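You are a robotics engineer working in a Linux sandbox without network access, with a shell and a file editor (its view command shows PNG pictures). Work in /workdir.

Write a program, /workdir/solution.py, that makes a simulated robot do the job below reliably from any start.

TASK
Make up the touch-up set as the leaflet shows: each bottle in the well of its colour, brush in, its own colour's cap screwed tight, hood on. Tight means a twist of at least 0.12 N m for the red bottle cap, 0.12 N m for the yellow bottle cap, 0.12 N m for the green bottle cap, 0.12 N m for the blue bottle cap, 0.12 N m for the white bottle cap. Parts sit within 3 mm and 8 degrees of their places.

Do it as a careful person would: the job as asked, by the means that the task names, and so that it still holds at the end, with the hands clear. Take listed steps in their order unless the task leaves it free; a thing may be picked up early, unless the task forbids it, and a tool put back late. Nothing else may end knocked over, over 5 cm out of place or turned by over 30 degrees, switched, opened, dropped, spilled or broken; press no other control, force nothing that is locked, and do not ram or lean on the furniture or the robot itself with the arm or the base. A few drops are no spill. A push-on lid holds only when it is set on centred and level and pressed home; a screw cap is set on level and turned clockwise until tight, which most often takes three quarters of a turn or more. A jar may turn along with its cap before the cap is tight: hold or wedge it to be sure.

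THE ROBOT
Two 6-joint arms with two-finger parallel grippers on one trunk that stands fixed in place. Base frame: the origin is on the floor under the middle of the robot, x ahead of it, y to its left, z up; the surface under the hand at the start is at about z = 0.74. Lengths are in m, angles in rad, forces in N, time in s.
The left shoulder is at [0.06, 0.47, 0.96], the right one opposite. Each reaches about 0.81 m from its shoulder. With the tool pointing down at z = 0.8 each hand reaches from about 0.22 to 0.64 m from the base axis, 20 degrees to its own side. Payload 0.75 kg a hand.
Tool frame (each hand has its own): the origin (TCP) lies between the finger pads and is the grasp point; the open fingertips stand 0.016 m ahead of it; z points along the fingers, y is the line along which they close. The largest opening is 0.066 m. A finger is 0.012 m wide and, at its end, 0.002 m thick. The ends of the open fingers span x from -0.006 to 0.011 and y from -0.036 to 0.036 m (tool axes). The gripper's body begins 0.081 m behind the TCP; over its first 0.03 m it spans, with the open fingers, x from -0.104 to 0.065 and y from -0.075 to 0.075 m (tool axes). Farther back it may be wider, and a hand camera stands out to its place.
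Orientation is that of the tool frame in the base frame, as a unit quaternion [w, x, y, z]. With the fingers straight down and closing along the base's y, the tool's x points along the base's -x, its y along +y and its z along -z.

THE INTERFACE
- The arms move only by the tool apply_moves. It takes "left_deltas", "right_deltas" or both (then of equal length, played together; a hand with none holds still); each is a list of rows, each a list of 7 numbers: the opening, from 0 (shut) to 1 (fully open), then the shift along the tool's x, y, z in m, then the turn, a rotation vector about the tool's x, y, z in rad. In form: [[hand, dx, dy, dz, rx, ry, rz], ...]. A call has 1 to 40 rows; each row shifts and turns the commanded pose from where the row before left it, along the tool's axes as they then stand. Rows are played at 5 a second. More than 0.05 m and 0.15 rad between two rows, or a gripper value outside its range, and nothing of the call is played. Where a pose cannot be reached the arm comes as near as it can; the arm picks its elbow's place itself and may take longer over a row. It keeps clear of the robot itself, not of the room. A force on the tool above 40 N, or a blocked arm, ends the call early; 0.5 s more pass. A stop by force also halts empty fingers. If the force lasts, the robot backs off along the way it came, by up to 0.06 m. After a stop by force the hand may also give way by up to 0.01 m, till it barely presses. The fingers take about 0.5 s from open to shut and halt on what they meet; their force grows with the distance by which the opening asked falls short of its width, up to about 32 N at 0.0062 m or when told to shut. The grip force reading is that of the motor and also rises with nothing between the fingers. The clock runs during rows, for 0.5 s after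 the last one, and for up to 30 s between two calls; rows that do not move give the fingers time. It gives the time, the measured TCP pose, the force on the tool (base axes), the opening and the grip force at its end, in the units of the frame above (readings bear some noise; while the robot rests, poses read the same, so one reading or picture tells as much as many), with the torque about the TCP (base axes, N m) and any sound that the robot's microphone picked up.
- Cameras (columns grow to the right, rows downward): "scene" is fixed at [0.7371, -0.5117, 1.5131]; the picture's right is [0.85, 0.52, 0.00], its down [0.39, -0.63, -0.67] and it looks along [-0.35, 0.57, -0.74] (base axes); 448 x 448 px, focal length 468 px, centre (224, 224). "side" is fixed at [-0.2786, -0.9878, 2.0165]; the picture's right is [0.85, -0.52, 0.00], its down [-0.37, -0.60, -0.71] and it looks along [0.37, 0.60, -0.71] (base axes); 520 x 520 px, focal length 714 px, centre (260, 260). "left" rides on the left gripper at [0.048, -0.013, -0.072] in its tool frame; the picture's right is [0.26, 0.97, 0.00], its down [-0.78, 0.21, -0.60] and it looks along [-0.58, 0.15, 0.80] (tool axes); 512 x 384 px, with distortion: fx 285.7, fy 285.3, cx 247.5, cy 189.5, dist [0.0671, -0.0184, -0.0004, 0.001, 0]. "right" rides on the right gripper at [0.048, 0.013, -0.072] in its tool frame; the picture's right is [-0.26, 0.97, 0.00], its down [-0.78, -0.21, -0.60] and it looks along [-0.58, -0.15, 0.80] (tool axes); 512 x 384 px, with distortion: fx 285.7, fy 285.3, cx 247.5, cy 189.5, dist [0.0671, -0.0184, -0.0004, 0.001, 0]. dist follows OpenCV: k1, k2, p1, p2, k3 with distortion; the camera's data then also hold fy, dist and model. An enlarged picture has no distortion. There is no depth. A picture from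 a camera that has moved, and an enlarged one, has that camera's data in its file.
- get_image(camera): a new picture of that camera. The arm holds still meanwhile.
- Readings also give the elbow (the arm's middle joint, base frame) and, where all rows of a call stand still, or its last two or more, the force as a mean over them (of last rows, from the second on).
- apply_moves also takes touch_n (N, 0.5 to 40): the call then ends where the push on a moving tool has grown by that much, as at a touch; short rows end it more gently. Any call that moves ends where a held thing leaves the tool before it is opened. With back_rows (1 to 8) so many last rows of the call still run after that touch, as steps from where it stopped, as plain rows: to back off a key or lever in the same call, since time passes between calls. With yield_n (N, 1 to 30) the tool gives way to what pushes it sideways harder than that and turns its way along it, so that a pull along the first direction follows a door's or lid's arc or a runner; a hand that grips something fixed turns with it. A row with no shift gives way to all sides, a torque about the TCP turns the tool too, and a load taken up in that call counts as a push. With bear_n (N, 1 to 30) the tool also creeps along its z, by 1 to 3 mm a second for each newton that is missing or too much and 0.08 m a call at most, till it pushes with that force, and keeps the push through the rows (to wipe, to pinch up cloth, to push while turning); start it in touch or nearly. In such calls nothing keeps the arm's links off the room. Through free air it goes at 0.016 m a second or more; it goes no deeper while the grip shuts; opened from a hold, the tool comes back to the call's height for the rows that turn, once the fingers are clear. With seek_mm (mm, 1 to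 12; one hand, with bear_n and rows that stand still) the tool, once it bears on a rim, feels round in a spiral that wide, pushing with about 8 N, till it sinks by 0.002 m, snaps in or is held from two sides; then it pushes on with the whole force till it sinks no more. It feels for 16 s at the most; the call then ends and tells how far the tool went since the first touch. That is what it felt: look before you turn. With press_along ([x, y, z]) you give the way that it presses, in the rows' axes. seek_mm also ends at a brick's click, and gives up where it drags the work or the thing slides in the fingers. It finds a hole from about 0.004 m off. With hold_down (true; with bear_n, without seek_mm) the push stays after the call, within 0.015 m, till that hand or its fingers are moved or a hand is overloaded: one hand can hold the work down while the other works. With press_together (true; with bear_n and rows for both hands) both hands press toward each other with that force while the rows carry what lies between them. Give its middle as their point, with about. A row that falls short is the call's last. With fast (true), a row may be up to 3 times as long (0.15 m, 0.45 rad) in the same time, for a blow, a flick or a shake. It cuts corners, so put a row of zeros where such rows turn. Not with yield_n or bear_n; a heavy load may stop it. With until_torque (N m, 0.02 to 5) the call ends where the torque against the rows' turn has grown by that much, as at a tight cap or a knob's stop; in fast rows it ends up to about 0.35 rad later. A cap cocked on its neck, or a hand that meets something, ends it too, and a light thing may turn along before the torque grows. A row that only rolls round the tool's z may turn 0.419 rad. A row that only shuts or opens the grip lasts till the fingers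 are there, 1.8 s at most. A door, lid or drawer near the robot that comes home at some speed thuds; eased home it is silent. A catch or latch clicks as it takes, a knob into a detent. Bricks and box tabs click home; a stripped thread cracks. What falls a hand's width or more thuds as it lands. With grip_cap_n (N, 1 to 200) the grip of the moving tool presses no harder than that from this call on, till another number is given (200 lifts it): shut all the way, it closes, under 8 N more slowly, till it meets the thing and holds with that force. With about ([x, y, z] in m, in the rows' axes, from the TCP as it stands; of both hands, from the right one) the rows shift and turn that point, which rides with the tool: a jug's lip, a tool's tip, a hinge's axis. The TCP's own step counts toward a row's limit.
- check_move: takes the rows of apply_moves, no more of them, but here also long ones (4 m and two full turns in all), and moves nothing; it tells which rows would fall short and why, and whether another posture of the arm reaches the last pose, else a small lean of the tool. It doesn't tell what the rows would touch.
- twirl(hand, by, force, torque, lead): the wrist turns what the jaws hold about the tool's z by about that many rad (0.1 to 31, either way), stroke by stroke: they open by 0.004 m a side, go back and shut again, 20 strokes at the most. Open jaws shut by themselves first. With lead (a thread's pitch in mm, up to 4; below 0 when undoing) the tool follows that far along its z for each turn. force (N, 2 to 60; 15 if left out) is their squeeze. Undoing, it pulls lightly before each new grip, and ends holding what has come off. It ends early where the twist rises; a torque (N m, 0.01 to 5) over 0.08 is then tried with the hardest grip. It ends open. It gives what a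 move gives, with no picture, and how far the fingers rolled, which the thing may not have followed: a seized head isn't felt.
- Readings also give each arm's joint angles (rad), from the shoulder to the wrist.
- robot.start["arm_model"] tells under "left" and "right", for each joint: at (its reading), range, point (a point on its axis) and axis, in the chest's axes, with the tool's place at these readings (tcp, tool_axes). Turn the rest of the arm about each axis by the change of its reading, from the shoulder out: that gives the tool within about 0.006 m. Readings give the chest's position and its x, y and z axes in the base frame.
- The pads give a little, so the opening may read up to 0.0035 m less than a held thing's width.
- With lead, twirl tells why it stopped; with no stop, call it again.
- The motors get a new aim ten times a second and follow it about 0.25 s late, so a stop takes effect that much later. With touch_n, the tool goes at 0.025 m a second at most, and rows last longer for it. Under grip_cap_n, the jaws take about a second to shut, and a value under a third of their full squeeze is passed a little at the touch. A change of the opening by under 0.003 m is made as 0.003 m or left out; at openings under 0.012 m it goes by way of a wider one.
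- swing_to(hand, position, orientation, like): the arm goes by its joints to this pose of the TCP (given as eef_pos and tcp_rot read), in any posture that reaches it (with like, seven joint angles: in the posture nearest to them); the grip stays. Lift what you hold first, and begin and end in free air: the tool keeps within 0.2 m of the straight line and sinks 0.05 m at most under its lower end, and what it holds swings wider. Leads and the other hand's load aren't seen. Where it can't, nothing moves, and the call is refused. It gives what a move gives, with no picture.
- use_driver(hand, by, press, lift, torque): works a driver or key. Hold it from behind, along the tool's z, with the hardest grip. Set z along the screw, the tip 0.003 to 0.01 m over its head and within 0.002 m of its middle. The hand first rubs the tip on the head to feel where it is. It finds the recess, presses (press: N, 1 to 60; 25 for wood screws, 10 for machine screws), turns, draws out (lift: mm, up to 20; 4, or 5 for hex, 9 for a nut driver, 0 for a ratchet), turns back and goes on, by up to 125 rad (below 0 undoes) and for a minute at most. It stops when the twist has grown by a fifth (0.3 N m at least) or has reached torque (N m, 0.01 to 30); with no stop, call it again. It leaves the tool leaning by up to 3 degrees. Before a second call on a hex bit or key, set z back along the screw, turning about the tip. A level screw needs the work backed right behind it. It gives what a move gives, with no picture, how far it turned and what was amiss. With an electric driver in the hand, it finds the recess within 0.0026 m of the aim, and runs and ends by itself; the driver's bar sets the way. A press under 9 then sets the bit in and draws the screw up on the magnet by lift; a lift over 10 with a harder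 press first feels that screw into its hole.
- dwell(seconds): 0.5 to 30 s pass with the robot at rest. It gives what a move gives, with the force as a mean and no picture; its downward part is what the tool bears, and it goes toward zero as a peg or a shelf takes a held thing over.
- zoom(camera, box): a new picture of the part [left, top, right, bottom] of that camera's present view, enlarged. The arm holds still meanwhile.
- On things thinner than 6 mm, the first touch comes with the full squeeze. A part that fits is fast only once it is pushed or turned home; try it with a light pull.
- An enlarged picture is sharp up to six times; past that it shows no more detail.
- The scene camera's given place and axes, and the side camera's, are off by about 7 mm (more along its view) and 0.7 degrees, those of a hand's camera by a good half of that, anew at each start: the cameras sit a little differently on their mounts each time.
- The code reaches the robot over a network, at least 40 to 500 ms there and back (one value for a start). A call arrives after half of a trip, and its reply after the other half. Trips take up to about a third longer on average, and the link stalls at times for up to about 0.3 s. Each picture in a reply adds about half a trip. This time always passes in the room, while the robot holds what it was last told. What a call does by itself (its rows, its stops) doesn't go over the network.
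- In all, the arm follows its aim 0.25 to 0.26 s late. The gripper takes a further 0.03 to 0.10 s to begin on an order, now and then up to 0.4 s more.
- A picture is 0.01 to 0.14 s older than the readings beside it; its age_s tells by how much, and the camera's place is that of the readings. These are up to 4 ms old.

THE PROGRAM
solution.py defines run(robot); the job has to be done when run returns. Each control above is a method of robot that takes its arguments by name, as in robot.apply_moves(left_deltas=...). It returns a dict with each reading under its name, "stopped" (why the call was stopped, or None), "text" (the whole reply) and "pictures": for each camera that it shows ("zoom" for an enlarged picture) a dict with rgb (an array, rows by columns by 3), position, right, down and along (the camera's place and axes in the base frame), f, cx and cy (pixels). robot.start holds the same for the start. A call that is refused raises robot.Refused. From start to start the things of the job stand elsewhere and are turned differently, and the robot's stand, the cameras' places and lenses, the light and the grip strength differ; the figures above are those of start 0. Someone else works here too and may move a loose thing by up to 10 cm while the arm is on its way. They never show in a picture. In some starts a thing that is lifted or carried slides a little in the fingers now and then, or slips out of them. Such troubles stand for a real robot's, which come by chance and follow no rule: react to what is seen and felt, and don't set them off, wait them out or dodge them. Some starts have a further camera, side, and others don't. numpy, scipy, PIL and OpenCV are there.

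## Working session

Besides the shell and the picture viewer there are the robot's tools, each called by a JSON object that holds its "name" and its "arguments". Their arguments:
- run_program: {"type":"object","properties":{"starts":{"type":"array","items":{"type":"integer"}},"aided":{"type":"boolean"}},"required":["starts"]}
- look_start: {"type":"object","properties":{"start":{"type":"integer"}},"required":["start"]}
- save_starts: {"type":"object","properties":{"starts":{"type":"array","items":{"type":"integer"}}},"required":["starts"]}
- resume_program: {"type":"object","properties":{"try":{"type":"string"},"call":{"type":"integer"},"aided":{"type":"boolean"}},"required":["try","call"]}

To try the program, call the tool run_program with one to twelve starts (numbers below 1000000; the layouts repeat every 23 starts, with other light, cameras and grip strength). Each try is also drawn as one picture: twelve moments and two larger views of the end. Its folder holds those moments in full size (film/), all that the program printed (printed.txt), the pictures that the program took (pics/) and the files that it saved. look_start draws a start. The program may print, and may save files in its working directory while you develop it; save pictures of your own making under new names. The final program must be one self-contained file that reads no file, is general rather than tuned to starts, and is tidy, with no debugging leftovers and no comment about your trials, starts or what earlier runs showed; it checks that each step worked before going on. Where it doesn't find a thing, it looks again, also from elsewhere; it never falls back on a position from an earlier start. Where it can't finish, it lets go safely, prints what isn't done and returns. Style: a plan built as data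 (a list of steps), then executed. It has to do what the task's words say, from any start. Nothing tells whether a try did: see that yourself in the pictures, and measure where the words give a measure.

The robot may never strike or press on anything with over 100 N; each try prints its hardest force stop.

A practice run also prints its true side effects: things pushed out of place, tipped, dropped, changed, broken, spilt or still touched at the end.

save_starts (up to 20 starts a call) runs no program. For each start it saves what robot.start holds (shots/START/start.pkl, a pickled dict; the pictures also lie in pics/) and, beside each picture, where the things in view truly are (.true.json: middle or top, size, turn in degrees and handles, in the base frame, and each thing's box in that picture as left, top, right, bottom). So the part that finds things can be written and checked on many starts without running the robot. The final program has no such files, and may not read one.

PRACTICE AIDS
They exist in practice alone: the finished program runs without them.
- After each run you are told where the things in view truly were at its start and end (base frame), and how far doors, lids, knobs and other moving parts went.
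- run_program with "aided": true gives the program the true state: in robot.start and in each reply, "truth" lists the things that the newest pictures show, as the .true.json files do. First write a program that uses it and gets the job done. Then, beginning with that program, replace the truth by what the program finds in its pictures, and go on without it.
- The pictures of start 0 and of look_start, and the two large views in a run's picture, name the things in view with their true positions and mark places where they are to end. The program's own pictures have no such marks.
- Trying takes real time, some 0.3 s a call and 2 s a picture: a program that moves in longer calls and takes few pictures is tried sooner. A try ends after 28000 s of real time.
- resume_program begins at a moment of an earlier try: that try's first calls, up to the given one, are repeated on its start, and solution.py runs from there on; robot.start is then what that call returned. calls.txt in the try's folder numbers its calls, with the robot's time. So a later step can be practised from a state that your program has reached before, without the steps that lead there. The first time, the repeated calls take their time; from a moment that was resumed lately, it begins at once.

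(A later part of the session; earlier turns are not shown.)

```bash
cd /workdir; cat src/90_job.py; cat tools/trace.py
```

```text
# ---------------------------------------------------------------- the steps of the job

SEATS = {'bottle': 10, 'brush': 23.2, 'cap': 42, 'hood': 31}        # heights of the middles over the tray's top, mm
LET_GO = {'bottle': 0, 'brush': 0.002, 'cap': 0.005, 'hood': 0}     # how far over its seat each kind is let go
MOUTHS = {'bottle': 0.0185, 'brush': 0.040, 'cap': 0.017, 'hood': 0.075}    # and the height over that at which it enters
FEELERS = np.array([(0, 0, 0), (0, 0, 0), (2, 0, 0), (-2, 0, 0), (0, 2, 0), (0, -2, 0), (3, 3, 0), (-3, -3, 0), (3, -3, 0), (-3, 3, 0)]) * MM
# The hood's way down: its height (mm), how far the low wall stands out from the tray (mm), and its tip (degrees).
HOOD_WAY = [(36, 2, 6), (25, 3.5, 11), (14, 3.5, 11), (14, -3, 11), (11, -3, 0), (-1.5, 0, 0)]
THREAD_PITCH = 2.4 * MM
PRESS = -0.5 * Z


def seat_of(world, kind, well):
    """Where a thing belongs. A bottle's label, on its -y side, faces the robot."""
    y = 0 if kind == 'hood' else (COLOURS.index(well) - 2) * WELL_PITCH
    seat = world.tray @ frame(turn(Z * -np.pi / 2 * (kind == 'bottle')), np.array([0, y, SEATS[kind]]) * MM)
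    if kind in ('brush', 'cap'):
        seat[:2, 3] = carry(world.at_well('bottle', well).pose, 0.028 * Z)[:2]
    return seat


def take_bearings(world, arm, well, end):
    """Look at the held thing and at what it goes onto. Returns the pose in which to let it go."""
    kind = arm.held.kind
    sight_load(world, arm)
    world.calibration.settle()
    world.sight_tray(world.look(arm))
    if kind in ('brush', 'cap'):
        bottle = world.at_well('bottle', well)
        locate(world, bottle, [look_at(world, arm, bottle)], 2)
    return frame(end[:3, :3], seat_of(world, kind, well)[:3, 3] + Z * LET_GO[kind])


def steer(arm, pose, **options):
    """Bring the held thing to a pose. Returns by how much it is off."""
    arm.slide(pose @ inv(arm.held.in_hand), 0.008, **options)
    miss = (arm.pose @ arm.held.in_hand)[:3, 3] - pose[:3, 3]
    TRACE('steer', None, (), f'z {(pose[2, 3] - TRAY_Z) / MM - SEATS[arm.held.kind]:.0f} miss {(miss / MM).round(1)} F {arm.force}')
    return miss


def lower(world, arm, well, end, play=0.0045):
    """Lower the held thing straight down to within `play` of its place, which is returned.
    Where it lands on a rim, it is lifted and tried again a little to one side."""
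    thing, trim = arm.held, 0 * Z
    mouth = MOUTHS[thing.kind]
    for feeler in FEELERS:
        goal = take_bearings(world, arm, well, end)
        trim -= 0.4 * (steer(arm, shift(trim + feeler + Z * (mouth + 0.005)) @ goal) + trim) * (1, 1, 0)
        for height, allowed in ((mouth - 0.008, 0.0045), (-0.0015, play)):
            short = steer(arm, shift(trim + feeler + Z * height) @ goal, force=PRESS)[2]
            if short > allowed + 0.003 * (arm.force[2] < 6):
                break
        else:
            return goal
        steer(arm, shift(trim + feeler + Z * (max(height + short, mouth) + 0.02)) @ goal)
    raise Trouble(f'the {thing.name} would not go in')


def lower_cap(world, arm, well, end):
    """Lower a cap over the brush; where it then rides on the neck's rim, circle it in. It is not lifted, as it may have caught."""
    goal, cap = lower(world, arm, well, end, 0.011), arm.held
    spiral = [shift(level(0.9 * k) * 0.004 * (1 - k / 22) - 0.001 * Z) @ goal @ inv(cap.in_hand) for k in range(23)]
    for _ in range(3):
        TRACE('cap', None, (), ((arm.pose @ cap.in_hand)[:3, 3] - goal[:3, 3]).round(4) / MM)
        if (arm.pose @ cap.in_hand)[2, 3] > goal[2, 3] + 0.0022 and (stopped := arm.follow(arm.joints_at(spiral), force=PRESS)):
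            raise Trouble(f'the {arm.side} arm stopped: {stopped}')


def lower_hood(world, arm, well, end):
    """Tip the hood, let one long wall down beside the tray, draw it against the tray, level the hood and set it down."""
    hood = arm.held

    def way(goal, side):
        seat = frame(world.tray[:3, :3], goal[:3, 3])
        return [seat @ shift(np.array([side * out, 0, height]) * MM) @ spin(Y * side * tip * DEG, np.array([side * 26, 0, -49.5]) * MM)
                @ inv(seat) @ goal for height, out, tip in HOOD_WAY]

    for feeler in FEELERS:
        goal = take_bearings(world, arm, well, end)
        steer(arm, raised(goal, 0.04))
        sight_load(world, arm)
        sides = sorted((way(shift(feeler) @ goal, side) for side in (1, -1)), key=lambda poses: posture_cost(arm, poses[2] @ inv(hood.in_hand)))
        first, second, *between, last = sides[0]
        steer(arm, first)
        trim = -0.6 * steer(arm, second)
        for pose in between:
            steer(arm, shift(trim) @ pose)
        if steer(arm, shift(trim * (1, 1, 0)) @ last, force=PRESS)[2] < 0.009:
            return
        steer(arm, raised(goal, 0.045))
    raise Trouble('the hood would not go on')


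def is_seated(world, thing, well, views):
    """Whether the views show a thing at rest in its seat, or a cap on its way there."""
    seat, bottle = seat_of(world, thing.kind, well), world.at_well('bottle', well)
    if not views or thing.kind == 'brush' and any(mouth_shows(view, bottle.pose, [], 27.8, 7.5) > 1 for view in views):
        return False
    for height in (LET_GO['cap'], 0) if thing.kind == 'cap' else (0,):
        thing.pose = raised(seat, height)
        if locate(world, thing, views, 3) and length(gap(raised(seat, height), thing.pose)[:3] * (0.6, 0.6, 1)) < 3.5 * MM:
            return True
    return False


def bring(world, thing, well, set_in=lower):
    """Fetch a thing, set it into its seat, let go and look whether it is there."""
    seat = seat_of(world, thing.kind, well)
    make_way(world, thing, seat)
    arm, end = fetch(world, thing, raised(seat, LET_GO[thing.kind]))
    world.travel(arm, raised(end, MOUTHS[thing.kind] + 0.025) @ inv(thing.in_hand))
    set_in(world, arm, well, end)
    release(world, arm)
    if not (is_seated(world, thing, well, [look_at(world, arm, thing)]) or is_seated(world, thing, well, world.close_views(end[:3, 3], 45))):
        raise Trouble(f'the {thing.name} is not in its place')
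    thing.home = well


def the(world, kind, colour):
    for thing in world.things:
        if (thing.kind, thing.colour) == (kind, colour):
            return thing
    raise Trouble(f'found no {colour} {kind}')


def seat_bottle(world, well):
    bottle = the(world, 'bottle', well)
    for _ in range(4):
        if not bottle.home or bottle.pose[0, 1] < 0.9:
            bring(world, bottle, well)
        if not bottle.oriented:
            orient(world, bottle, [])
        if bottle.pose[0, 1] > 0.9:
            return
    raise Trouble(f'the label of the {bottle.name} is not at the front')


def seat_brush(world, well):
    if not world.at_well('brush', well):
        brushes, seat = [thing for thing in world.loose() if thing.kind == 'brush'], seat_of(world, 'brush', well)
        if not brushes:
            raise Trouble('found no brush')
        bring(world, min(brushes, key=lambda brush: effort(world, brush, seat)), well)


def stroke(world, arm, cap, grips, torque=5.0):
    """Turn a cap through these grips, following its thread, till the twist has grown by `torque`; then let go.
    Returns the clockwise angle, and whether the twist ended the stroke."""
    arm.grip(0)
    if abs(arm.width - CAP_WIDTH + 0.0015) > 0.002:
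        raise Trouble(f'lost the grip on the {cap.name}')
    way = np.sign(wrap(heading(grips[0][:3, 1]) - heading(grips[1][:3, 1])))
    lead = np.array([shift(-Z * way * THREAD_PITCH * k * STROKE_STEP / (2 * np.pi)) for k in range(len(grips))])
    before = heading(arm.pose[:3, 1])
    stopped = arm.follow(arm.joints_at(lead @ cap.pose @ grips)[1:], force=PRESS, until_torque=torque)
    angle = wrap(before - heading(arm.pose[:3, 1]) - 2.5 * way) + 2.5 * way
    TRACE('stroke', None, (), f'{angle / DEG:.0f} of {(len(grips) - 1) * 7.5} {stopped and stopped[:40]} w {arm.width / MM:.1f} T {arm.torque} F {arm.force} h {(cap.at[2] - TRAY_Z) / MM - 42:.1f}')
    arm.grip(CAP_WIDTH + 2 * SPARE)
    cap.pose = raised(cap.pose, max(-THREAD_PITCH * angle / (2 * np.pi), seat_of(world, 'cap', cap.home)[2, 3] - cap.at[2]))
    return angle, stopped is not None and 'torque' in stopped


def screw_cap(world, well):
    """Set a cap on and turn it, stroke by stroke, till its twist stops the hand again and again.
    A cap that binds while it still stands high is once turned back a stroke."""
    cap = the(world, 'cap', well)
    if not cap.home:
        bring(world, cap, well, lower_cap)
    arm, grips = plan_strokes(world, cap)
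    world.use(arm)
    arm.opening = CAP_WIDTH + 2 * SPARE
    world.travel(arm, cap.pose @ grips[0] @ BACK_OFF)
    locate(world, cap, [look_at(world, arm, cap)], 3)
    TRACE('strokes', None, (), f'{arm.side} {len(grips)} tilt {np.arccos(-grips[0][2, 2]) / DEG:.0f}')
    arm.slide(cap.pose @ grips[0])
    turned, stalls, twisted, eased_off = 0.0, 0, False, False
    while turned < 9 * np.pi:
        proving = twisted
        angle, twisted = stroke(world, arm, cap, grips[:7] if proving else grips, 0.2 if proving else 0.14)
        turned, stalls = turned + max(angle, STROKE_STEP), stalls + (twisted and angle < 30 * DEG)
        reached = int(np.clip(angle / STROKE_STEP, 1, len(grips)))
        if not (twisted and angle < 30 * DEG and (proving or stalls >= 3)):
            arm.follow(arm.joints_at(cap.pose @ grips[:reached][::-1]))
        elif eased_off or cap.at[2] < seat_of(world, 'cap', well)[2, 3] + 0.003:
            arm.slide(arm.pose @ BACK_OFF)
            return
        else:
            arm.follow(arm.joints_at(cap.pose @ grips[reached - 1:]))
            stroke(world, arm, cap, grips[::-1])
            stalls, twisted, eased_off = 0, False, True
    raise Trouble(f'the {cap.name} would not tighten')


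def seat_hood(world, well):
    hood = the(world, 'hood', 'dark')
    if not hood.home:
        bring(world, hood, well, lower_hood)


def inspect(world, well):
    """Look what stands at a well, or over the tray, and put the world's list right."""
    kinds = ('hood',) if well == 'tray' else ('bottle', 'cap', 'brush')
    views = world.close_views(carry(seat_of(world, kinds[0], well), Z * 0.03), 55)
    for kind in kinds:
        if kind == 'brush' and world.at_well('cap', well):
            break
        thing = world.at_well(kind, well) or Thing(kind, {'hood': 'dark', 'brush': 'white'}.get(kind, well), np.eye(4), home=well)
        world.things = [other for other in world.things if other is not thing]
        if (kind == kinds[0] or world.at_well('bottle', well)) and is_seated(world, thing, well, views):
            world.things.append(thing)


def recover(world, well):
    """After a step has gone wrong: empty the hands and see afresh where everything is."""
    for arm in world.arms.values():
        free_hand(world, arm)
    world.things, world.unexplored = [thing for thing in world.things if thing.home], [ALL_THINGS]
    inspect(world, well)
    survey(world)


# ---------------------------------------------------------------- the plan

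@dataclass(frozen=True)
class Step:
    stage: int                  # as the leaflet orders them
    words: str
    action: object
    kind: str
    well: str


WELLS = ('green', 'blue', 'yellow', 'white', 'red')     # from the middle outward
PLAN = [*(Step(1, f'{well} bottle into its well', seat_bottle, 'bottle', well) for well in WELLS),
        *(Step(2, f'a brush into the {well} bottle', seat_brush, 'brush', well) for well in WELLS),
        *(Step(3, f'{well} cap screwed tight', screw_cap, 'cap', well) for well in WELLS),
        Step(4, 'hood on', seat_hood, 'hood', 'tray')]
TRIES = 5


def next_step(done, failures):
    """The step to take now: of the earliest stage, the one that has failed least, if all that goes under it is done."""
    ready = [step for step in PLAN if step not in done and failures[step] < TRIES
             and all(other in done for other in PLAN if other.stage < step.stage and step.well in (other.well, 'tray'))]
    return min(ready, key=lambda step: (step.stage, failures[step]), default=None)


def carry_out(world, done):
    setbacks, failures = (Trouble, world.robot.Refused), collections.Counter()
    while step := next_step(done, failures):
        TRACE('step', None, (), step.words)
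        try:
            step.action(world, step.well)
            done.add(step)
        except setbacks as setback:
            print(f'{step.words}: {setback}')
            TRACE('TROUBLE', None, (), f'{step.words}: {setback}')
            failures[step] += 1
            for _ in range(3):
                with contextlib.suppress(*setbacks):
                    recover(world, step.well)
                    break
            done -= {other for other in done if not world.at_well(other.kind, other.well)}


def run(robot):
    world, done = World(robot), set()
    try:
        set_up(world)
        survey(world)
        carry_out(world, done)
    except (Trouble, robot.Refused) as setback:
        print(f'Had to stop: {setback}')
    for arm in world.arms.values():
        with contextlib.suppress(Trouble, robot.Refused):
            free_hand(world, arm)
            world.park(arm)
    left = [step.words for step in PLAN if step not in done]
    print('Not done: ' + '; '.join(left) if left else 'All done.')
# ---- development tracing (appended to experiments only)
import os, pickle, time, sys, traceback
np.set_printoptions(precision=4,suppress=True,linewidth=200)
os.makedirs('tr',exist_ok=True); os.makedirs('ck',exist_ok=True); _log=open('log.txt','w',buffering=1); _n=[0]; _t=[0,0]; _truth={'last':[],'fixed':[]}; import resource; _G={}
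def LOG(*a): print('[%d %.0fs cpu%.0f]'%(_t[1],_t[0],time.process_time()),*a,file=_log)
def tpose(t):
    return frame(Rotation.from_euler('ZX',[t['yaw'],t['tilt']],degrees=True).as_matrix(),t['centre'])
def tkind(t):
    n=t['name']; return 'bottle' if 'touch-up bottle' in n else 'cap' if 'cap' in n else 'brush' if 'brush' in n else 'hood' if 'hood' in n else None
def told(thing,pool=None,at=None):
    at=thing.at if at is None else at
    ts=[t for t in (pool or _truth['last']) if tkind(t)==thing.kind and (thing.kind in('brush','hood') or thing.colour in t['name']) and 'centre' in t]
    if not ts: return 'untold'
    t=min(ts,key=lambda t:length(np.array(t['centre'])-at))
    return 'true-est %s yaw %.0f tilt %.0f'%(((np.array(t['centre'])-at)/MM).round(1),t['yaw'],t['tilt'])
def TRACE(tag,view=None,items=(),text=''):
    if isinstance(view,World):
        LOG(tag,'tray',(view.tray[:3,3]/MM).round(1),round(heading(view.tray[:3,0])/DEG,2),'missing',missing(view))
        for t in view.things: LOG('   ',t.name,t.home,(t.at/MM).round(),'axis',t.axis.round(2),told(t,_truth.get('fixed')))
        return
    if tag=='step':
        f=sys._getframe(1).f_locals
        save((f['world'],f['done']),'ck/%04d'%_t[1])
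    if tag in('locate','load') and items:
        th=sys._getframe(1).f_locals['thing']; text+=' | '+told(th,None,items[0][1][:3,3])
    if view is None: return LOG(tag,text)
    _n[0]+=1; im=np.clip(view.rgb,0,255).astype(np.uint8)[:,:,::-1].copy()
    for k,(shape,pose) in enumerate(items):
        P,N,L=outline(shape,pose,view,(),200)
        for u in view.project(P)[0]: cv2.circle(im,tuple((u*16).astype(int)),8,((255,0,255),(0,255,0),(0,0,255))[min(k,2)],-1,cv2.LINE_AA,4)
    t='%d %s %s'%(_n[0],tag,text); cv2.putText(im,t,(3,14),0,.45,(0,0,0),3); cv2.putText(im,t,(3,14),0,.45,(0,255,255),1)
    cv2.imwrite('tr/%04d.jpg'%_n[0],im,[1,85]); LOG('pic',t)
_tl=open('truth.pkl','wb')
class Spy:
    def __init__(s,r): s.r=r; s.start=r.start; s.Refused=r.Refused; s.see(r.start,'start',{})
    def see(s,out,name,kw):
        _t[0]=out.get('t',_t[0])
        if 'truth' in out and out.get('pictures'):
            _truth['last']=out['truth']; pickle.dump((_t[1],_t[0],out['truth']),_tl); _tl.flush()
            if name=='start': _truth['fixed']=list(out['truth'])
            elif kw.get('camera') in('scene','side'):
                for t in out['truth']:
                    if tkind(t) in('bottle','cap','hood'): _truth['fixed']=[o for o in _truth['fixed'] if o['name']!=t['name']]
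                    _truth['fixed'].append(t)
    def __getattr__(s,name):
        def f(**kw):
            try: out=getattr(s.r,name)(**kw)
            except s.Refused as e: _t[1]+=1; LOG('REFUSED',name,e); raise
            _t[1]+=1; s.see(out,name,kw)
            if out.get('stopped') and 'torque' not in out['stopped']: LOG('STOPPED',name,out['stopped'])
            if out.get('sound') or 'sound' in out.get('text','').lower(): LOG('SOUND',[l for l in out['text'].split('\n') if 'sound' in l.lower()])
            return out
        return f
def fmt(d): return np.r_[d[:3]/MM,d[3:]/DEG].round(1)
_rec=open('plays.pkl','wb'); _play=Arm.play
def play(s,aims,**o):
    a0,r0=s.aim,s.reading; out=_play(s,aims,**o)
    pickle.dump(dict(k='play',n=_t[1],t=_t[0],side=s.side,aim0=a0,r0=r0,aims=np.array(aims),r=s.reading,F=s.force,T=s.torque,o=o,w=s.width,held=s.held and s.held.kind,stop=out,habit=s.habit.copy(),fn=[sys._getframe(i).f_code.co_name for i in (1,2,3)]),_rec); _rec.flush(); return out
Arm.play=play
def save(obj,name):
    class P(pickle.Pickler):
        def persistent_id(s,o):
            if isinstance(o,Spy): return 'ROBOT'
            if isinstance(o,Step): return 'STEP%d'%PLAN.index(o)
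            if isinstance(o,type) and globals().get(o.__name__) is o and o.__module__==World.__module__: return o.__name__
    with open(name+'.pkl','wb') as f: P(f,2).dump((obj,_t[1],_G['start']))
def load(path,robot):
    robot=Spy(robot)
    class U(pickle.Unpickler):
        def persistent_load(s,i): return robot if i=='ROBOT' else PLAN[int(i[4:])] if i.startswith('STEP') else globals()[i]
    obj,_t[1],start=U(open(path,'rb')).load(); robot.start=_G['start']=start
    return obj
def guarded(f,*a):
    try: return f(*a)
    except Exception:
        LOG('CRASH',traceback.format_exc()); print('CRASH',traceback.format_exc()[-300:])
    finally: LOG('END rss',resource.getrusage(0).ru_maxrss>>10)
_run=run
def run(robot):
    _G['start']={'pictures':{k:{**p,'rgb':p['rgb'][:,:,:1]*0} for k,p in robot.start['pictures'].items()}}
    guarded(_run,Spy(robot))
```

```bash
cd /workdir; for s in 208 209 211 214 215 217 219 220 222 224 228 229; do echo == $s $(tail -1 runs/027_start$s/log.txt); grep -E "TROUBLE|STOPPED|CRASH|REFUSED|SOUND" runs/027_start$s/log.txt | cut -c1-200; done
```

```text
== 208 [694 1614s cpu320] END rss 345
[325 733s cpu243] TROUBLE a brush into the red bottle: the brush is not in its place
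== 209 [643 1211s cpu145] END rss 323
[88 147s cpu30] TROUBLE blue bottle into its well: the blue bottle is not where it was
== 211 [689 1471s cpu299] END rss 321
[111 195s cpu43] STOPPED apply_moves stopped in row 5 (left hand): the held thing left the tool; the commanded pose is now the measured one
[111 195s cpu43] TROUBLE yellow bottle into its well: the left arm stopped on its way: stopped in row 5 (left hand): the held thing left the tool; the commanded pose is now the measured one
[318 721s cpu247] TROUBLE a brush into the red bottle: missed the brush
== 214 [551 1308s cpu304] END rss 319
== 215 [808 1615s cpu276] END rss 331
[117 201s cpu35] STOPPED apply_moves stopped in row 34 (left hand): the arm was blocked; the commanded pose is now the measured one
[117 201s cpu35] TROUBLE white bottle into its well: the left arm stopped on its way: stopped in row 34 (left hand): the arm was blocked; the commanded pose is now the measured one
[119 204s cpu35] STOPPED apply_moves stopped in row 4 (left hand): the arm was blocked; the commanded pose is now the measured one
[202 363s cpu60] STOPPED apply_moves stopped in row 33 (left hand): the arm was blocked; the commanded pose is now the measured one
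[202 363s cpu60] TROUBLE white bottle into its well: the left arm stopped on its way: stopped in row 33 (left hand): the arm was blocked; the commanded pose is now the measured one
[204 365s cpu60] STOPPED apply_moves stopped in row 4 (left hand): the arm was blocked (forearm on something outside); the commanded pose is now the measured one
[264 484s cpu82] STOPPED apply_moves stopped in row 17 (left hand): the arm was blocked; the commanded pose is now the measured one
[264 484s cpu82] TROUBLE white bottle into its well: the left arm stopped on its way: stopped in row 17 (left hand): the arm was blocked; the commanded pose is now the measured one
[266 486s cpu83] STOPPED apply_moves stopped in row 4 (left hand): the arm was blocked (forearm on something outside); the commanded pose is now the measured one
[326 607s cpu107] STOPPED apply_moves stopped in row 17 (left hand): the arm was blocked; the commanded pose is now the measured one
[326 607s cpu107] TROUBLE white bottle into its well: the left arm stopped on its way: stopped in row 17 (left hand): the arm was blocked; the commanded pose is now the measured one
[328 609s cpu107] STOPPED apply_moves stopped in row 3 (left hand): the arm was blocked; the commanded pose is now the measured one
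[388 730s cpu132] STOPPED apply_moves stopped in row 17 (left hand): the arm was blocked; the commanded pose is now the measured one
[388 730s cpu132] TROUBLE white bottle into its well: the left arm stopped on its way: stopped in row 17 (left hand): the arm was blocked; the commanded pose is now the measured one
[390 732s cpu132] STOPPED apply_moves stopped in row 3 (left hand): the arm was blocked; the commanded pose is now the measured one
== 217 [580 1250s cpu207] END rss 317
== 219 [761 1634s cpu208] END rss 307
[636 1349s cpu185] TROUBLE red cap screwed tight: the red cap would not go in
== 220 [556 1207s cpu234] END rss 318
== 222 [1362 2828s cpu594] END rss 434
[112 182s cpu31] STOPPED apply_moves stopped in row 4 (left hand): the held thing left the tool; the commanded pose is now the measured one
[112 182s cpu31] TROUBLE blue bottle into its well: the left arm stopped: stopped in row 4 (left hand): the held thing left the tool; the commanded pose is now the measured one
[477 960s cpu191] TROUBLE yellow cap screwed tight: the yellow cap is not where it was
[747 1511s cpu224] TROUBLE hood on: missed the hood
[888 1787s cpu300] TROUBLE hood on: found no dark hood
[966 1986s cpu350] TROUBLE hood on: no grip gets the hood to its place
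[1091 2214s cpu430] TROUBLE hood on: found no dark hood
[1230 2529s cpu508] TROUBLE hood on: no grip gets the hood to its place
== 224 [729 1499s cpu267] END rss 321
[110 193s cpu36] STOPPED apply_moves stopped in row 29 (left hand): the arm was blocked; the commanded pose is now the measured one
[110 193s cpu36] TROUBLE yellow bottle into its well: the left arm stopped on its way: stopped in row 29 (left hand): the arm was blocked; the commanded pose is now the measured one
[112 195s cpu36] STOPPED apply_moves stopped in row 4 (left hand): the arm was blocked; the commanded pose is now the measured one
[208 373s cpu73] STOPPED apply_moves stopped in row 29 (left hand): the arm was blocked; the commanded pose is now the measured one
[208 373s cpu73] TROUBLE yellow bottle into its well: the left arm stopped on its way: stopped in row 29 (left hand): the arm was blocked; the commanded pose is now the measured one
[210 375s cpu73] STOPPED apply_moves stopped in row 4 (left hand): the arm was blocked (forearm on something outside); the commanded pose is now the measured one
== 228 [647 1428s cpu294] END rss 327
[109 212s cpu59] TROUBLE blue bottle into its well: the blue bottle is not where it was
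== 229 [646 1266s cpu155] END rss 312
```

```bash
cd /workdir; cat src/20_shapes.py src/62_finding.py src/65_survey.py src/63_marks.py
```

```text
# ---------------------------------------------------------------- the things, in mm, each about its own middle

COLOURS = ('white', 'blue', 'green', 'yellow', 'red')
TABLE_Z, BOARD_Z, TRAY_Z = 0.740, 0.752, 0.782
WELL_PITCH = 50


def bottle_shape(colour):
    return [Piece(rounded((-15, 15), (-15, 15), (-28.5, 17.7), 3.1), colour, coarse=corners((-15, 15), (-15, 15), (-28.5, 17.3))),
            lathe([(8.73, 17.7), (8.73, 27.8)], 'pale'),
            disc(5.55, 27.8, 'dark')]


def cap_shape(colour):
    return [lathe([(12.8, -13.3), (12.8, 11.7), (11.3, 13.3)], colour),
            disc(11.3, 13.3, 'edge'),
            disc(10.5, -13.3, 'dark', -Z)]


def brush_shape(_):
    return [lathe([(8, 15), (8, 26), (7, 27)], 'white'),
            lathe([(2, 8), (4, 12), (4, 15)], 'white'),
            lathe([(2, -15.6), (2, 8)], 'white'),
            lathe([(1, -26.7), (2.4, -22.5), (2.4, -15.6)], 'dark')]


def tray_shape():
    """The origin lies in the middle of the top, the wells along y."""
    pieces = [block((-23.8, 23.8), (-125.7, 125.7), (-20, -0.4), 'dark'), block((-27.7, 27.7), (-129.5, 129.5), (-29.2, -20), 'dark')]
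    for k, colour in enumerate(COLOURS):
        y, look = (k - 2) * WELL_PITCH, 'bright' if colour == 'white' else colour
        pieces += [Piece(corners((side * 16.2, side * 23.3), (y - 15.1, y + 15.1), (0,)), look, Z) for side in (1, -1)]
        pieces.append(Piece(corners((-24.2,), (y - 21, y + 21), (-13.1, -3)), look, -X))
    return pieces


def rack_shape():
    """The rack and the cleats, which are fixed to the board round the tray."""
    pieces = [RACK_BAR]
    for side in (1, -1):
        pieces += [block((-115, -85), (side * 100, side * 110), (-30, 13.7)), block((-20, 20), (side * 131, side * 143), (-30, -21))]
        pieces += [block((end * 29, end * 41), (side * 95, side * 125), (-30, -21)) for end in (1, -1)]
    return pieces + [Piece(ring(4.3, 13.75, 16) + np.array([-100, k * 40, 0]) * MM, 'dark', Z) for k in range(-2, 3)]


# The bench, in the tray's frame.
TRAY = tray_shape()
RACK_BAR = block((-115, -85), (-100, 100), (5.7, 13.7))
BOARD = block((-199, 120), (-360, 360), (-42, -30))
TABLE = block((-235, 600), (-900, 620), (-80, -42))
LEAFLET = Piece(np.vstack([corners((150, 400), (-250, 230), (-42,)), corners((290, 400), (-250, 230), (240,))]))
BENCH = TRAY + rack_shape() + [BOARD, LEAFLET, TABLE]


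def finger_shape(opening):
    """Both fingers in the tool frame, `opening` m apart."""
    wedge = np.vstack([corners((-1.9, 8.1), (0, 1.7), (16,)), corners((-21.2, 18.8), (25.7,), (-38,)),
                       corners((-25.5, 21.2), (6.5, 26.1), (-50,))])
    bulge = np.vstack([ring(9.55, y, 16)[:, [0, 2, 1]] + np.array([x, 0, z]) * MM
                       for x, z in ((-16.4, -51.3), (17.65, -49.5)) for y in (6.6, 26.1)])
    foot = corners((-19, 21), (6, 26), (-81, -58))
    return [Piece((points + Y * opening / 2) * (1, side, 1), look)
            for side in (1, -1) for points, look in ((wedge, 'dark'), (bulge, 'dark'), (foot, None))]


def hood_shape(_):
    """The long side lies along y."""
    return [Piece(rounded((-7, 7), (-24.9, 24.9), (31.5, 49.5), 3), 'dark', coarse=corners((-7, 7), (-25, 25), (31.5, 49.5))),
            block((-28, 28), (-130, 130), (-49.5, 31.5))]


def gripper_balls(opening, mount):
    """Points and balls that outline the gripper in the tool frame: rows of x, y, z and radius."""
    balls = []
    for z in (16, 11, 6, 0, -7, -15, -24, -34, -44, -54, -61):
        low, high = np.interp(z, (-61, -52, 16), (-21, -26, -1.9)), np.interp(z, (-61, -50, -38, 16), (22, 27, 20, 8.1))
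        inner, outer = np.interp(z, (-50, 16), (6.5, 0)), np.interp(z, (-38, 16), (26, 1.7))
        xs, ys = np.linspace(low, high, 3 if z > -10 else 4), np.linspace(inner, outer, 2 if z > -10 else 3)
        rim = [(x, y) for x in xs for y in ys if x in xs[[0, -1]] or y in ys[[0, -1]]]
        balls += [(x, way * (y + opening / MM / 2), z, 0) for x, y in rim for way in (1, -1)]
    balls += [(x, y, -87, 12) for x in (-10, 10) for y in np.linspace(-67, 67, 7)]
    balls += [(x, y, z, 11) for x, z in ((-95, -107), (-99, -120), (-82, -112), (-68, -119), (-73, -131)) for y in (-12, 12)]
    balls += [(*carry(mount, -0.008 * Z) / MM, 14), (32, mount[1, 3] / MM, -90, 12), (-44, 0, -126, 16)]
    balls += [(0, 0, z, 36) for z in (-125, -160, -200)]
    return np.array(balls) * MM


def skin(shape):
    """Points all over a shape's solids."""
    points = []
    for piece in shape:
        if piece.planes is not None:
            low, high = piece.box[0], piece.box[-1]
            counts = np.clip((high - low) / 0.008, 1, 12).astype(int) + 2
            grid = np.array(list(itertools.product(*map(np.linspace, low, high, counts))))
            ways = grid[((grid == low) | (grid == high)).any(1)] - piece.middle
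            slopes = ways @ piece.planes[:, :3].T / -(piece.planes[:, :3] @ piece.middle + piece.planes[:, 3])
            points.append(piece.middle + ways / slopes.max(1, keepdims=True))
    return np.vstack(points)


SHAPES = {'bottle': bottle_shape, 'brush': brush_shape, 'cap': cap_shape, 'hood': hood_shape}
SKINS = {kind: skin(shape('white')) for kind, shape in SHAPES.items()}
# ---------------------------------------------------------------- finding things by their colours

LOOK_NAMES = COLOURS + ('dark',)
UNKNOWN = 255
GRID = 5 * MM
SURE = 0.7                      # the merit of a match that needs no closer look

# Points within each kind, and the look that they have where it isn't the thing's own colour.
PROBES = {'bottle': [(corners((-12, 0, 12), (-12, 0, 12), (-25, -12, 2, 15)), None), (ring(6, 24, 4), 'white')],
          'cap': [(np.vstack([ring(10.5, z, 8) for z in (-11, 0, 11)]), None)],
          'brush': [(np.vstack([ring(5.5, 17, 5), ring(5.5, 25, 5), corners((0,), (0,), np.arange(-13, 12, 4))]), None),
                    (corners((0,), (0,), np.arange(-24, -16, 1.3)), 'dark')],
          'hood': [(corners((-4.5, 4.5), (-22, -11, 0, 11, 22), (35, 46)), None)]}
# Points just outside each kind.
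SHELLS = {'bottle': np.vstack([corners((-21, 21), (-10, 10), (-18, 12)), corners((-10, 10), (-21, 21), (-18, 12))]),
          'cap': np.vstack([ring(19, -7, 6), ring(19, 9, 6), ring(6, 20, 2), ring(6, -20, 2)]),
          'brush': np.vstack([ring(13, 21, 6), ring(8, -4, 4), ring(3, 33, 2)]),
          'hood': np.vstack([corners((-14, 14), (-18, 0, 18), (44,)), corners((0,), (-33, 33), (40, 46)), corners((0,), (-15, 15), (57,))])}
CORES = {'bottle': -5, 'cap': 0, 'brush': 21, 'hood': 40.5}       # the height of each kind's thickest part on its axis, mm
CORE_SIZES = {'bottle': 15, 'cap': 12, 'brush': 6.5, 'hood': 7}    # and its radius
# The ways in which each kind rests on a level top: the lean of its axis (degrees), and the height of its middle (mm).
STANCES = {'bottle': ((0, 28.5), (90, 15)), 'cap': ((0, 13.5), (90, 13)), 'brush': ((90, 8), (180, 27)), 'hood': ((0, 49.5), (90, 28))}


def ramp(values, low, high):
    return np.clip((values - low) / (high - low), 0, 1)


def backdrop(tone, ground):
    """The tones of a ground round each pixel, leaving out what stands on it."""
    size = ground.shape[::-1]
    small, known = (cv2.resize(np.float32(image), (size[0] // 8, size[1] // 8), interpolation=cv2.INTER_AREA) for image in (tone, ground))
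    known = known > 0.95
    if not known.any():
        return np.full_like(tone, np.nan)
    mean = usual = np.median(small[known], 0)
    for _ in range(3):
        weight = np.float32(known / (1 + (((small - mean) / (0.3, 0.08, 0.08)) ** 2).sum(-1)) ** 2)[..., None]
        mean = (cv2.GaussianBlur(small * weight, (0, 0), 5) + 1e-4 * usual) / (cv2.GaussianBlur(weight, (0, 0), 5)[..., None] + 1e-4)
    return cv2.resize(mean, size)


def classify(view, tray):
    """How much each pixel has each of the looks, in per cent; UNKNOWN where the bench itself might have that look."""
    tone = tones(view.rgb)
    light, redness, yellowness = np.moveaxis(tone, -1, 0)
    hidden, leaflet, case = view.cover(view.screens, 4), view.cover([(LEAFLET, tray)]), view.cover([(piece, tray) for piece in TRAY], 2)
    board, table, free = view.cover([(BOARD, tray)], -1), view.cover([(TABLE, tray)], -3), ~(hidden | leaflet | case)
    wood, grey = backdrop(tone, board & free), backdrop(tone, table & ~board & free)
    clipped = view.rgb.max(-1) > 248
    warmth = np.maximum(wood[..., 1] + wood[..., 2], 0.3 * ~clipped)
    on_wood = ramp((redness + yellowness) / np.where(warmth > 0.06, warmth, np.nan), 0.8, 0.45)
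    on_wood *= ramp(light - wood[..., 0] - 0.35 * case, -0.6, -0.35)
    headroom = np.minimum(tones(np.full(3, 255.0))[0] - grey[..., 0], 0.25)
    on_grey = ramp((light - grey[..., 0]) / np.where(headroom > 0.06, headroom, np.nan), 0.15, 0.8)
    plain = ramp(np.hypot(redness, yellowness), 0.3, 0.2)
    looks = np.stack([plain * np.where(board, on_wood, np.where(table, on_grey, np.nan)),
                      ramp(yellowness, -0.15, -0.3), ramp(np.minimum(-redness, yellowness), 0.03, 0.18),
                      ramp(yellowness - 0.5 * redness, 0.27, 0.42) * ramp(redness, -0.12, -0.04), ramp(redness, 0.3, 0.5),
                      plain * ramp(light - np.where(table & ~board & free, grey[..., 0], wood[..., 0]), -0.2, -0.5)], -1)
    strips = view.cover([(piece, tray) for piece in TRAY if piece.facing is not None], 2)
    looks[(view.rgb[..., :2].min(-1) > 243) & (looks[..., 3] < 0.5), 3] = np.nan
    looks[hidden] = looks[leaflet | strips, :-1] = looks[case, -1] = np.nan
    return np.nan_to_num(looks * 100, nan=UNKNOWN).astype(np.uint8)


class Evidence:
    """What a set of views tells of the looks of points in space."""

    def __init__(self, world, views):
        self.views, self.tray = views, world.tray
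        self.looks = [classify(view, world.tray) for view in views]
        self.depths = [view.depths([(piece, world.tray) for piece in BENCH if piece.planes is not None]) for view in views]
        for thing in world.things:
            self.explain(thing)
        axes = np.meshgrid(np.arange(-0.235, 0.16, GRID), np.arange(-0.5, 0.53, GRID), np.arange(-0.038, 0.085, GRID), indexing='ij')
        self.grid = carry(world.tray, np.stack(axes, -1))
        self.filled = self(self.grid)

    def explain(self, thing):
        """Count the pixels on a thing that has been found for no other."""
        for view, looks in zip(self.views, self.looks):
            if thing.kind == 'hood':
                looks[view.cover(thing.solids(), 2), LOOK_NAMES.index('white')] = UNKNOWN
            looks[view.cover([solid for solid in thing.solids() if solid[0].look], 2)] = UNKNOWN

    def near(self, point):
        """The same, of only the views that show what lies round a point."""
        part = copy.copy(self)
        keep = [k for k, view in enumerate(self.views) if view.sees(point + corners(*[(-25, 25)] * 3)).any()]
        part.views, part.looks, part.depths = ([column[k] for k in keep] for column in (self.views, self.looks, self.depths))
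        return part

    def __call__(self, points):
        """For each point and look, the share of the views in which it has that look; less where few show it."""
        flat = points.reshape(-1, 3)
        total, count = np.zeros((2, len(flat), len(LOOK_NAMES)), np.float32)
        for view, looks, depths in zip(self.views, self.looks, self.depths):
            pixels, depth = view.project(flat)
            seen = np.flatnonzero(view.inside(pixels))
            columns, rows = (pixels[seen] + 0.5).astype(int).T
            values, depth = looks[rows, columns], depth[seen]
            sharpness = np.minimum(view.f * MM / np.maximum(depth, 0.02), 1) ** 2 * (depth < depths[rows, columns] + MM)
            weight = np.float32(sharpness)[:, None] * (values != UNKNOWN)
            total[seen] += weight * values
            count[seen] += weight
        return (total / (count + 0.15) / 100).reshape(*points.shape[:-1], -1)

    def score(self, kind, colour, poses):
        """How well a thing of this kind and colour would match the views in each pose (0 to 1).
        Glare and labels look white, so that counts in part for any colour."""
        points = np.vstack([points for points, _ in PROBES[kind]] + [SHELLS[kind]])
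        looks = np.array([LOOK_NAMES.index(look or colour) for points, look in PROBES[kind] for _ in points])
        shares = self(points @ poses[:, :3, :3].transpose(0, 2, 1) + poses[:, None, :3, 3])
        inner = shares[:, np.arange(len(looks)), looks] * (1 + shares[:, :len(looks), 0] * (looks > 0))
        return np.minimum(inner, 1).mean(1) - 0.5 * shares[:, len(looks):, looks[0]].mean(1)

    def cores(self, kind, colour):
        """Points at which the thickest part of such a thing may lie, the likeliest first."""
        look, size = LOOK_NAMES.index(colour), CORE_SIZES[kind]
        full = ndimage.gaussian_filter(self.filled[..., look], 0.55 * size * MM / GRID, mode='constant')
        peaks = self.grid[(full == ndimage.maximum_filter(full, 3)) & (full > 0.12)]
        inner, outer = (self(peaks[:, None] + points)[..., look].mean(1)
                        for points in (corners(*[(-0.5 * size, 0.5 * size)] * 3), ring(1.9 * size + 2, 0, 8)))
        heights = np.array([height + np.cos(lean * DEG) * CORES[kind] for lean, height in STANCES[kind]]) * MM
        aloft = abs((peaks[:, 2] - ground_under(self.tray, peaks))[:, None] - heights).min(1)
        rank = inner - 0.7 * outer - 0.3 * ramp(aloft, 0.008, 0.025)
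        cores = []
        for k in np.argsort(-rank):
            if inner[k] > 0.15 and len(cores) < 12 and all(length(peaks[k] - core) > 0.015 for core in cores):
                cores.append(peaks[k])
        return cores


def ground_under(tray, points):
    return np.where(BOARD.distance(carry(inv(tray), points) * (1, 1, 0) + BOARD.middle * Z) < 0, BOARD_Z, TABLE_Z)


def rest_poses(tray, kind, core):
    """Poses in which a thing would rest on the board or the table with its core over this point."""
    rots = [(yaw[:3, :3] @ turn(Y * lean * DEG), height) for lean, height in STANCES[kind] for yaw in YAWS[::3 if lean == 90 else 5]]
    return np.array([frame(rot, (*(core - rot[:, 2] * CORES[kind] * MM)[:2], ground_under(tray, core) + height * MM)) for rot, height in rots])


def spread_about(thing, point, shifts, turns, axes=np.eye(3)):
    """The spread of a thing that may shift, and turn about a point on its axis (mm)."""
    lever = np.eye(6)
    lever[:3, 3:] = np.cross(thing[:3, 2] * point * MM, np.eye(3)).T
    return lever @ spread_of(shifts, turns, axes) @ lever.T


def climb(evidence, kind, colour, poses, freedom):
    """Better each pose's match by ever narrower random nudges. Returns those that end apart, best first, with their scores."""
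    dice, count = np.random.default_rng(0), len(poses)
    for size in (1, 0.8, 0.6, 0.45, 0.3, 0.2):
        trials = np.repeat(poses, 20, 0)
        deltas = dice.normal(size=(len(trials), 6)) * freedom * size * np.repeat((0.6 * CORE_SIZES[kind] * MM, 20 * DEG), 3)
        deltas[::20] = 0
        core = trials[:, :3, 2] * CORES[kind] * MM
        trials[:, :3, :3] = Rotation.from_rotvec(deltas[:, 3:]).as_matrix() @ trials[:, :3, :3]
        trials[:, :3, 3] += deltas[:, :3] + core - trials[:, :3, 2] * CORES[kind] * MM
        scores = evidence.score(kind, colour, trials).reshape(count, -1)
        poses, scores = trials[scores.argmax(1) + 20 * np.arange(count)], scores.max(1)
    kept = []
    for k in np.argsort(-scores):
        if all(poses[k, :3, 2] @ pose[:3, 2] < 0.95 or length(gap(pose, poses[k])[:3]) > 0.006 for pose, _ in kept):
            kept.append((poses[k], scores[k]))
    return kept


def best_views(views, thing, solids, most=5):
    """The views that show a thing largest."""
    points = carry(thing.pose, PROBES[thing.kind][0][0])
    worth = np.array([view.sees(points, solids).mean() * min(view.f * MM / length(view.eye - thing.at), 2) for view in views])
    return [views[k] for k in np.argsort(-worth)[:most] if worth[k] > 0.25]


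def matches(world, evidence, kind, colour, cores, resting):
    """Things that match the views with their cores near these points, resting level or anyhow, each with its merit (0 to 1)."""
    guesses, solids = [], world.solids(opaque=True)
    rocks = kind == 'brush'
    for core in cores:
        part = evidence.near(core)
        if resting:
            poses, freedom = rest_poses(world.tray, kind, core), (1, 1, 0.3 * rocks, 0.4 * rocks, 0.4 * rocks, 1)
        else:
            poses = np.array([frame(rot, core - rot[:, 2] * CORES[kind] * MM) for rot in Rotation.random(300, random_state=0).as_matrix()])
            poses, freedom = poses[np.argsort(-part.score(kind, colour, poses))[:12]], 1
        guesses += [(score, pose, part) for pose, score in climb(part, kind, colour, poses, freedom)[:4]]
    for score, pose, part in sorted(guesses, key=lambda guess: -guess[0])[:6]:
        if score > 0.2:
            thing = Thing(kind, colour, pose)
            sizes = (2.5, 8) if not resting or rocks else ((3, 3, 1), (1, 1, 10))
            fit = fit_shape(thing.shape, pose, best_views(part.views, thing, solids), spread_about(pose, CORES[kind], *sizes), solids)
            thing.pose = fit.pose
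            yield thing, 0.5 * part.score(kind, colour, fit.pose[None])[0] + 0.6 * fit.support * min(fit.count / 40, 1)


def find(world, evidence, kind, colour):
    """The best match for a thing, if there is a passable one, and its merit."""
    cores = evidence.cores(kind, colour)
    best, most, log = None, 0.45, []
    for some, resting in ((cores[:2], True), (cores[2:], True), (cores[:4], False)):
        for thing, merit in matches(world, evidence, kind, colour, some, resting):
            merit -= 0.07 * (not resting)
            log.append(merit)
            if merit > most:
                best, most = thing, merit
            if most > 0.76:
                break
        if most > SURE:
            break
    TRACE('find', None, (), f'{colour} {kind} {most:.2f} of ' + ' '.join(f'{m:.2f}' for m in log))
    return best, most


INVENTORY = ([('bottle', colour) for colour in COLOURS[1:]] + [('cap', colour) for colour in COLOURS[1:]]
             + [('hood', 'dark'), ('bottle', 'white'), ('cap', 'white')] + [('brush', 'white')] * len(COLOURS))


def missing(world):
    wanted = list(INVENTORY)
    for thing in world.things:
        wanted.remove((thing.kind, thing.colour))
    return wanted


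def find_things(world, views):
    """Look through the views for each thing whose place isn't known. Returns those found, each with its merit."""
    evidence, found = Evidence(world, views), []
    for kind, colour in missing(world):
        thing, merit = find(world, evidence, kind, colour)
        if thing:
            world.things.append(thing)
            evidence.explain(thing)
            found.append((thing, merit))
    return found
# ---------------------------------------------------------------- looking round

# Views for the left hand, mirrored for the right: the point looked at (tray frame, mm), from how far (m),
# along which heading (degrees) and how far from straight down (rad).
TOUR = [((0, 50), 0.30, -35, 0.50), ((0, 70), 0.23, 0, 0.45), ((-10, 70), 0.22, -60, 0.15), ((0, 40), 0.26, -90, 0.65),
        ((-130, 170), 0.28, -110, 0.45), ((-170, 390), 0.28, -90, 0.25), ((-180, 280), 0.30, 0, 0.15),
        ((-90, 380), 0.26, 20, 0.50), ((30, 400), 0.28, -60, 0.25), ((-40, 200), 0.28, 0, 0.60)]
CLOSE_TOUR = [((x, y), 0.23, -50 * (k % 3), 0.3) for k, (y, x) in enumerate(itertools.product((50, 180, 310, 430), (-190, -65, 60)))]


def guess_tray(view):
    """The pose in which the tray's row of colour strips shows best."""
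    places = np.stack(np.meshgrid(np.arange(0.33, 0.75, 0.003), np.arange(-0.25, 0.3, 0.004), TRAY_Z), -1)[:, :, 0]
    guesses = []
    for yaw in np.arange(-4, 5) * 0.04:
        def tone(xs, k):
            offsets = corners(xs, (k - 2) * WELL_PITCH + np.array([-8, 8]), (0,)) @ turn(Z * yaw).T
            return tones(np.mean([view.sample(view.project(places + offset)[0]) for offset in offsets], 0))

        white, blue, green, yellow, red = (tone((-20, 20), k) - tone((0,), k) for k in range(len(COLOURS)))
        score = np.clip([white[..., 0], -blue[..., 2], -green[..., 1], yellow[..., 0], yellow[..., 2], red[..., 1]], 0.01, 1).prod(0)
        guesses.append((score.max(), frame(turn(Z * yaw), places.reshape(-1, 3)[score.argmax()])))
    return max(guesses, key=lambda guess: guess[0])[1]


def find_tray(world):
    """Find the tray roughly, with the fixed cameras or else with a hand's."""
    middle = carry(world.tray, corners((-120, 120), (-200, 250), (0,)))

    def views():
        for camera in world.fixed_cameras:
            yield world.gaze(camera, middle)
        for x, arm in itertools.product((0.48, 0.6), world.arms.values()):
            if world.approach(np.array([x, 0.08 * SIDES[arm.side], TRAY_Z]), 0.34, X, arms=[arm]):
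                yield world.look(arm)

    for view in views():
        fit = fit_shape(BENCH, guess_tray(view), [view], spread_of((5, 5, 8), (1.5, 1.5, 2)))
        TRACE('find tray', view, [(BENCH, fit.pose)], f'{fit.support:.2f} {fit.count}')
        if fit.support > 0.65 and fit.count > 60:
            world.calibration.guess = world.calibration.tray = frame(turn(Z * heading(fit.pose[:3, 0])), (*fit.pose[:2, 3], TRAY_Z))
            return
    raise Trouble('found no tray')


def tour(world, stops, pause=0):
    """Take each hand's camera to these stops and return the views."""
    views = []
    for arm, ((x, y), distance, bearing, slant) in itertools.product(world.arms.values(), stops):
        side = SIDES[arm.side]
        if world.approach(carry(world.tray, np.array([x, y * side, -15]) * MM), distance, level(bearing * side * DEG), slant, arms=[arm]):
            if pause:
                world.robot.dwell(seconds=pause)
            views.append(world.look(arm))
            world.sight_tray(views[-1])
    return views


def fixed_views(world):
    """Views of the whole bench from the fixed cameras, each set right by how it shows the tray."""
    views = []
    world.use(None)
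    for camera in list(world.fixed_cameras):
        view = world.gaze(camera, carry(world.tray, corners((-130, 40), (-140, 140), (0,))))
        fit = fit_well(BENCH, world.tray, [view], spread_of(14, 0.8), world.screens(), 4)
        TRACE('fixed', view, [(BENCH, fit.pose)], f'{fit.support:.2f} {fit.count}')
        if fit.support > 0.6 and fit.count > 50:
            view.pose = world.fixed_cameras[camera] = world.tray @ inv(fit.pose) @ view.pose
            views += [view] + [world.gaze(camera, carry(world.tray, corners((-220, 130), ys, (-30,))))
                               for ys in ((-460, -130), (-170, 170), (130, 490))]
        else:
            del world.fixed_cameras[camera]
    return views


def survey(world):
    """Find each thing that is not in its place, looking closer at doubtful ones and from elsewhere for missing ones."""
    world.things, world.unexplored = [thing for thing in world.things if thing.home], [ALL_THINGS]
    views, fixed = tour(world, TOUR), fixed_views(world)
    looked_at, toured_close = [], False
    for rounds_left in (3, 2, 1, 0):
        views = [world.aligned(view) for view in views]
        doubtful = [thing for thing, merit in find_things(world, views + fixed)
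                    if merit < (0.55 if not rounds_left or any(length(thing.at - point) < 0.02 for point in looked_at) else SURE)]
        world.things = [thing for thing in world.things if thing not in doubtful]
        if not missing(world) or not rounds_left:
            break
        new = [thing.at for thing in doubtful if all(length(thing.at - point) > 0.02 for point in looked_at)]
        if len(new) < len(missing(world)) and not toured_close:
            views, toured_close = views + tour(world, CLOSE_TOUR, 1), True
        for point in new:
            views += world.close_views(point, 60)
        looked_at += new
    world.unexplored = []
    for thing in world.loose():
        if thing.kind in MARKS:
            orient(world, thing, views + fixed)
    TRACE('survey', world)


def set_up(world):
    """Find the tray, and how the cameras sit on the hands."""
    for arm in world.arms.values():
        arm.take_aim()
        world.park(arm)
        world.sight_fingers(arm)
    find_tray(world)
# ---------------------------------------------------------------- which way round a bottle or a cap is

def label_shows(view, pose, solids):
    """How plainly a view shows two lines of print on a bottle's -y side (over 1 for sure); not a number where it can't."""
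    heights = np.arange(-6, 13.1, 0.5)
    points = carry(pose, corners(np.arange(-7, 8, 2), (-15,), heights)).reshape(8, -1, 3)
    if pose[:3, 1] @ unit(view.eye - pose[:3, 3]) > -0.2 or view.sees(points[::3, ::6].reshape(-1, 3), solids).mean() < 0.95:
        return np.nan
    pixels = view.project(points)[0]
    light = tones(view.sample(pixels).mean(0))[:, 0]
    paper, upper, between, lower, foot = (np.interp(z + np.arange(-3, 4) / 2, heights, light) for z in (10, 7, 3.3, -0.5, -3.6))
    shows = np.minimum(np.minimum(paper, between) - upper, np.minimum(between, foot) - lower).max() / 0.04
    sharpness = abs(np.linalg.det([(pixels[:, -1] - pixels[:, 0]).mean(0), unit((pixels[-1] - pixels[0]).mean(0))])) / np.ptp(heights)
    return shows if shows > 1 or sharpness > 0.8 else np.nan


def mouth_shows(view, pose, solids, end=-13.5, radius=11.7):
    """How plainly a view shows a hollow in a cap's end, or in another with this z and radius (over 1 for sure);
    not a number where it can't."""
    way = carry(inv(pose), view.eye)
    inner, rim = carry(pose, ring(0.34 * radius, end, 12)), carry(pose, ring(radius, end, 12))
    if unit(way)[2] * np.sign(end) < 0.35 or view.f * MM / length(way) < 0.7 or view.sees(np.vstack([inner, rim]), solids).mean() < 0.8:
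        return np.nan
    inner, rim = (tones(view.sample(view.project(points)[0]))[:, 0] for points in (inner, rim))
    return (np.percentile(rim, 60) - np.percentile(inner, 60)) / 0.42


# For each kind with a mark: the test, the way that the mark faces, and the turns that leave its outline as it was.
MARKS = {'bottle': (label_shows, -Y, YAWS[::6]), 'cap': (mouth_shows, -Z, [np.eye(4), spin(X * np.pi)])}


def orient(world, thing, views):
    """Turn a thing's pose the right way round, looking at the sides that the views don't show until its mark is seen."""
    test, facing, turns = MARKS[thing.kind]
    solids, shows = world.solids(thing, opaque=True), np.full(len(turns), np.nan)

    def more_views():
        yield from ((view, thing.pose) for view in views)
        for camera in world.fixed_cameras:
            yield refitted(world.gaze(camera, carry(thing.pose, SKINS[thing.kind] * 1.6)))
        for k in np.argsort(np.nan_to_num(shows, nan=-9)):
            way = -(thing.pose @ turns[k])[:3, :3] @ facing
            arm = world.approach(thing.at, 0.2, unit(way * (1, 1, 0)), 0.65 * length(way[:2]), 0.6) if way[2] < 0.7 else None
            if arm:
                yield refitted(world.look(arm, carry(thing.pose, SKINS[thing.kind] * 1.6)))

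    def refitted(view):
        return view, fit_shape(thing.shape, thing.pose, [view], spread_of(1.2, 1), solids).pose

    for count, (view, pose) in enumerate(more_views(), 1):
        shows = np.fmax(shows, [test(view, pose @ by, solids) for by in turns])
        thing.oriented = (shows > 1).any() or thing.kind == 'cap' and (shows < 0.7).any()
        if thing.oriented and count >= len(views):
            break
    TRACE('orient', None, (), f'{thing.name} {shows.round(1)} after {count - len(views)}')
    thing.pose = thing.pose @ turns[np.nan_to_num(shows, nan=0.8).argmax()]
```

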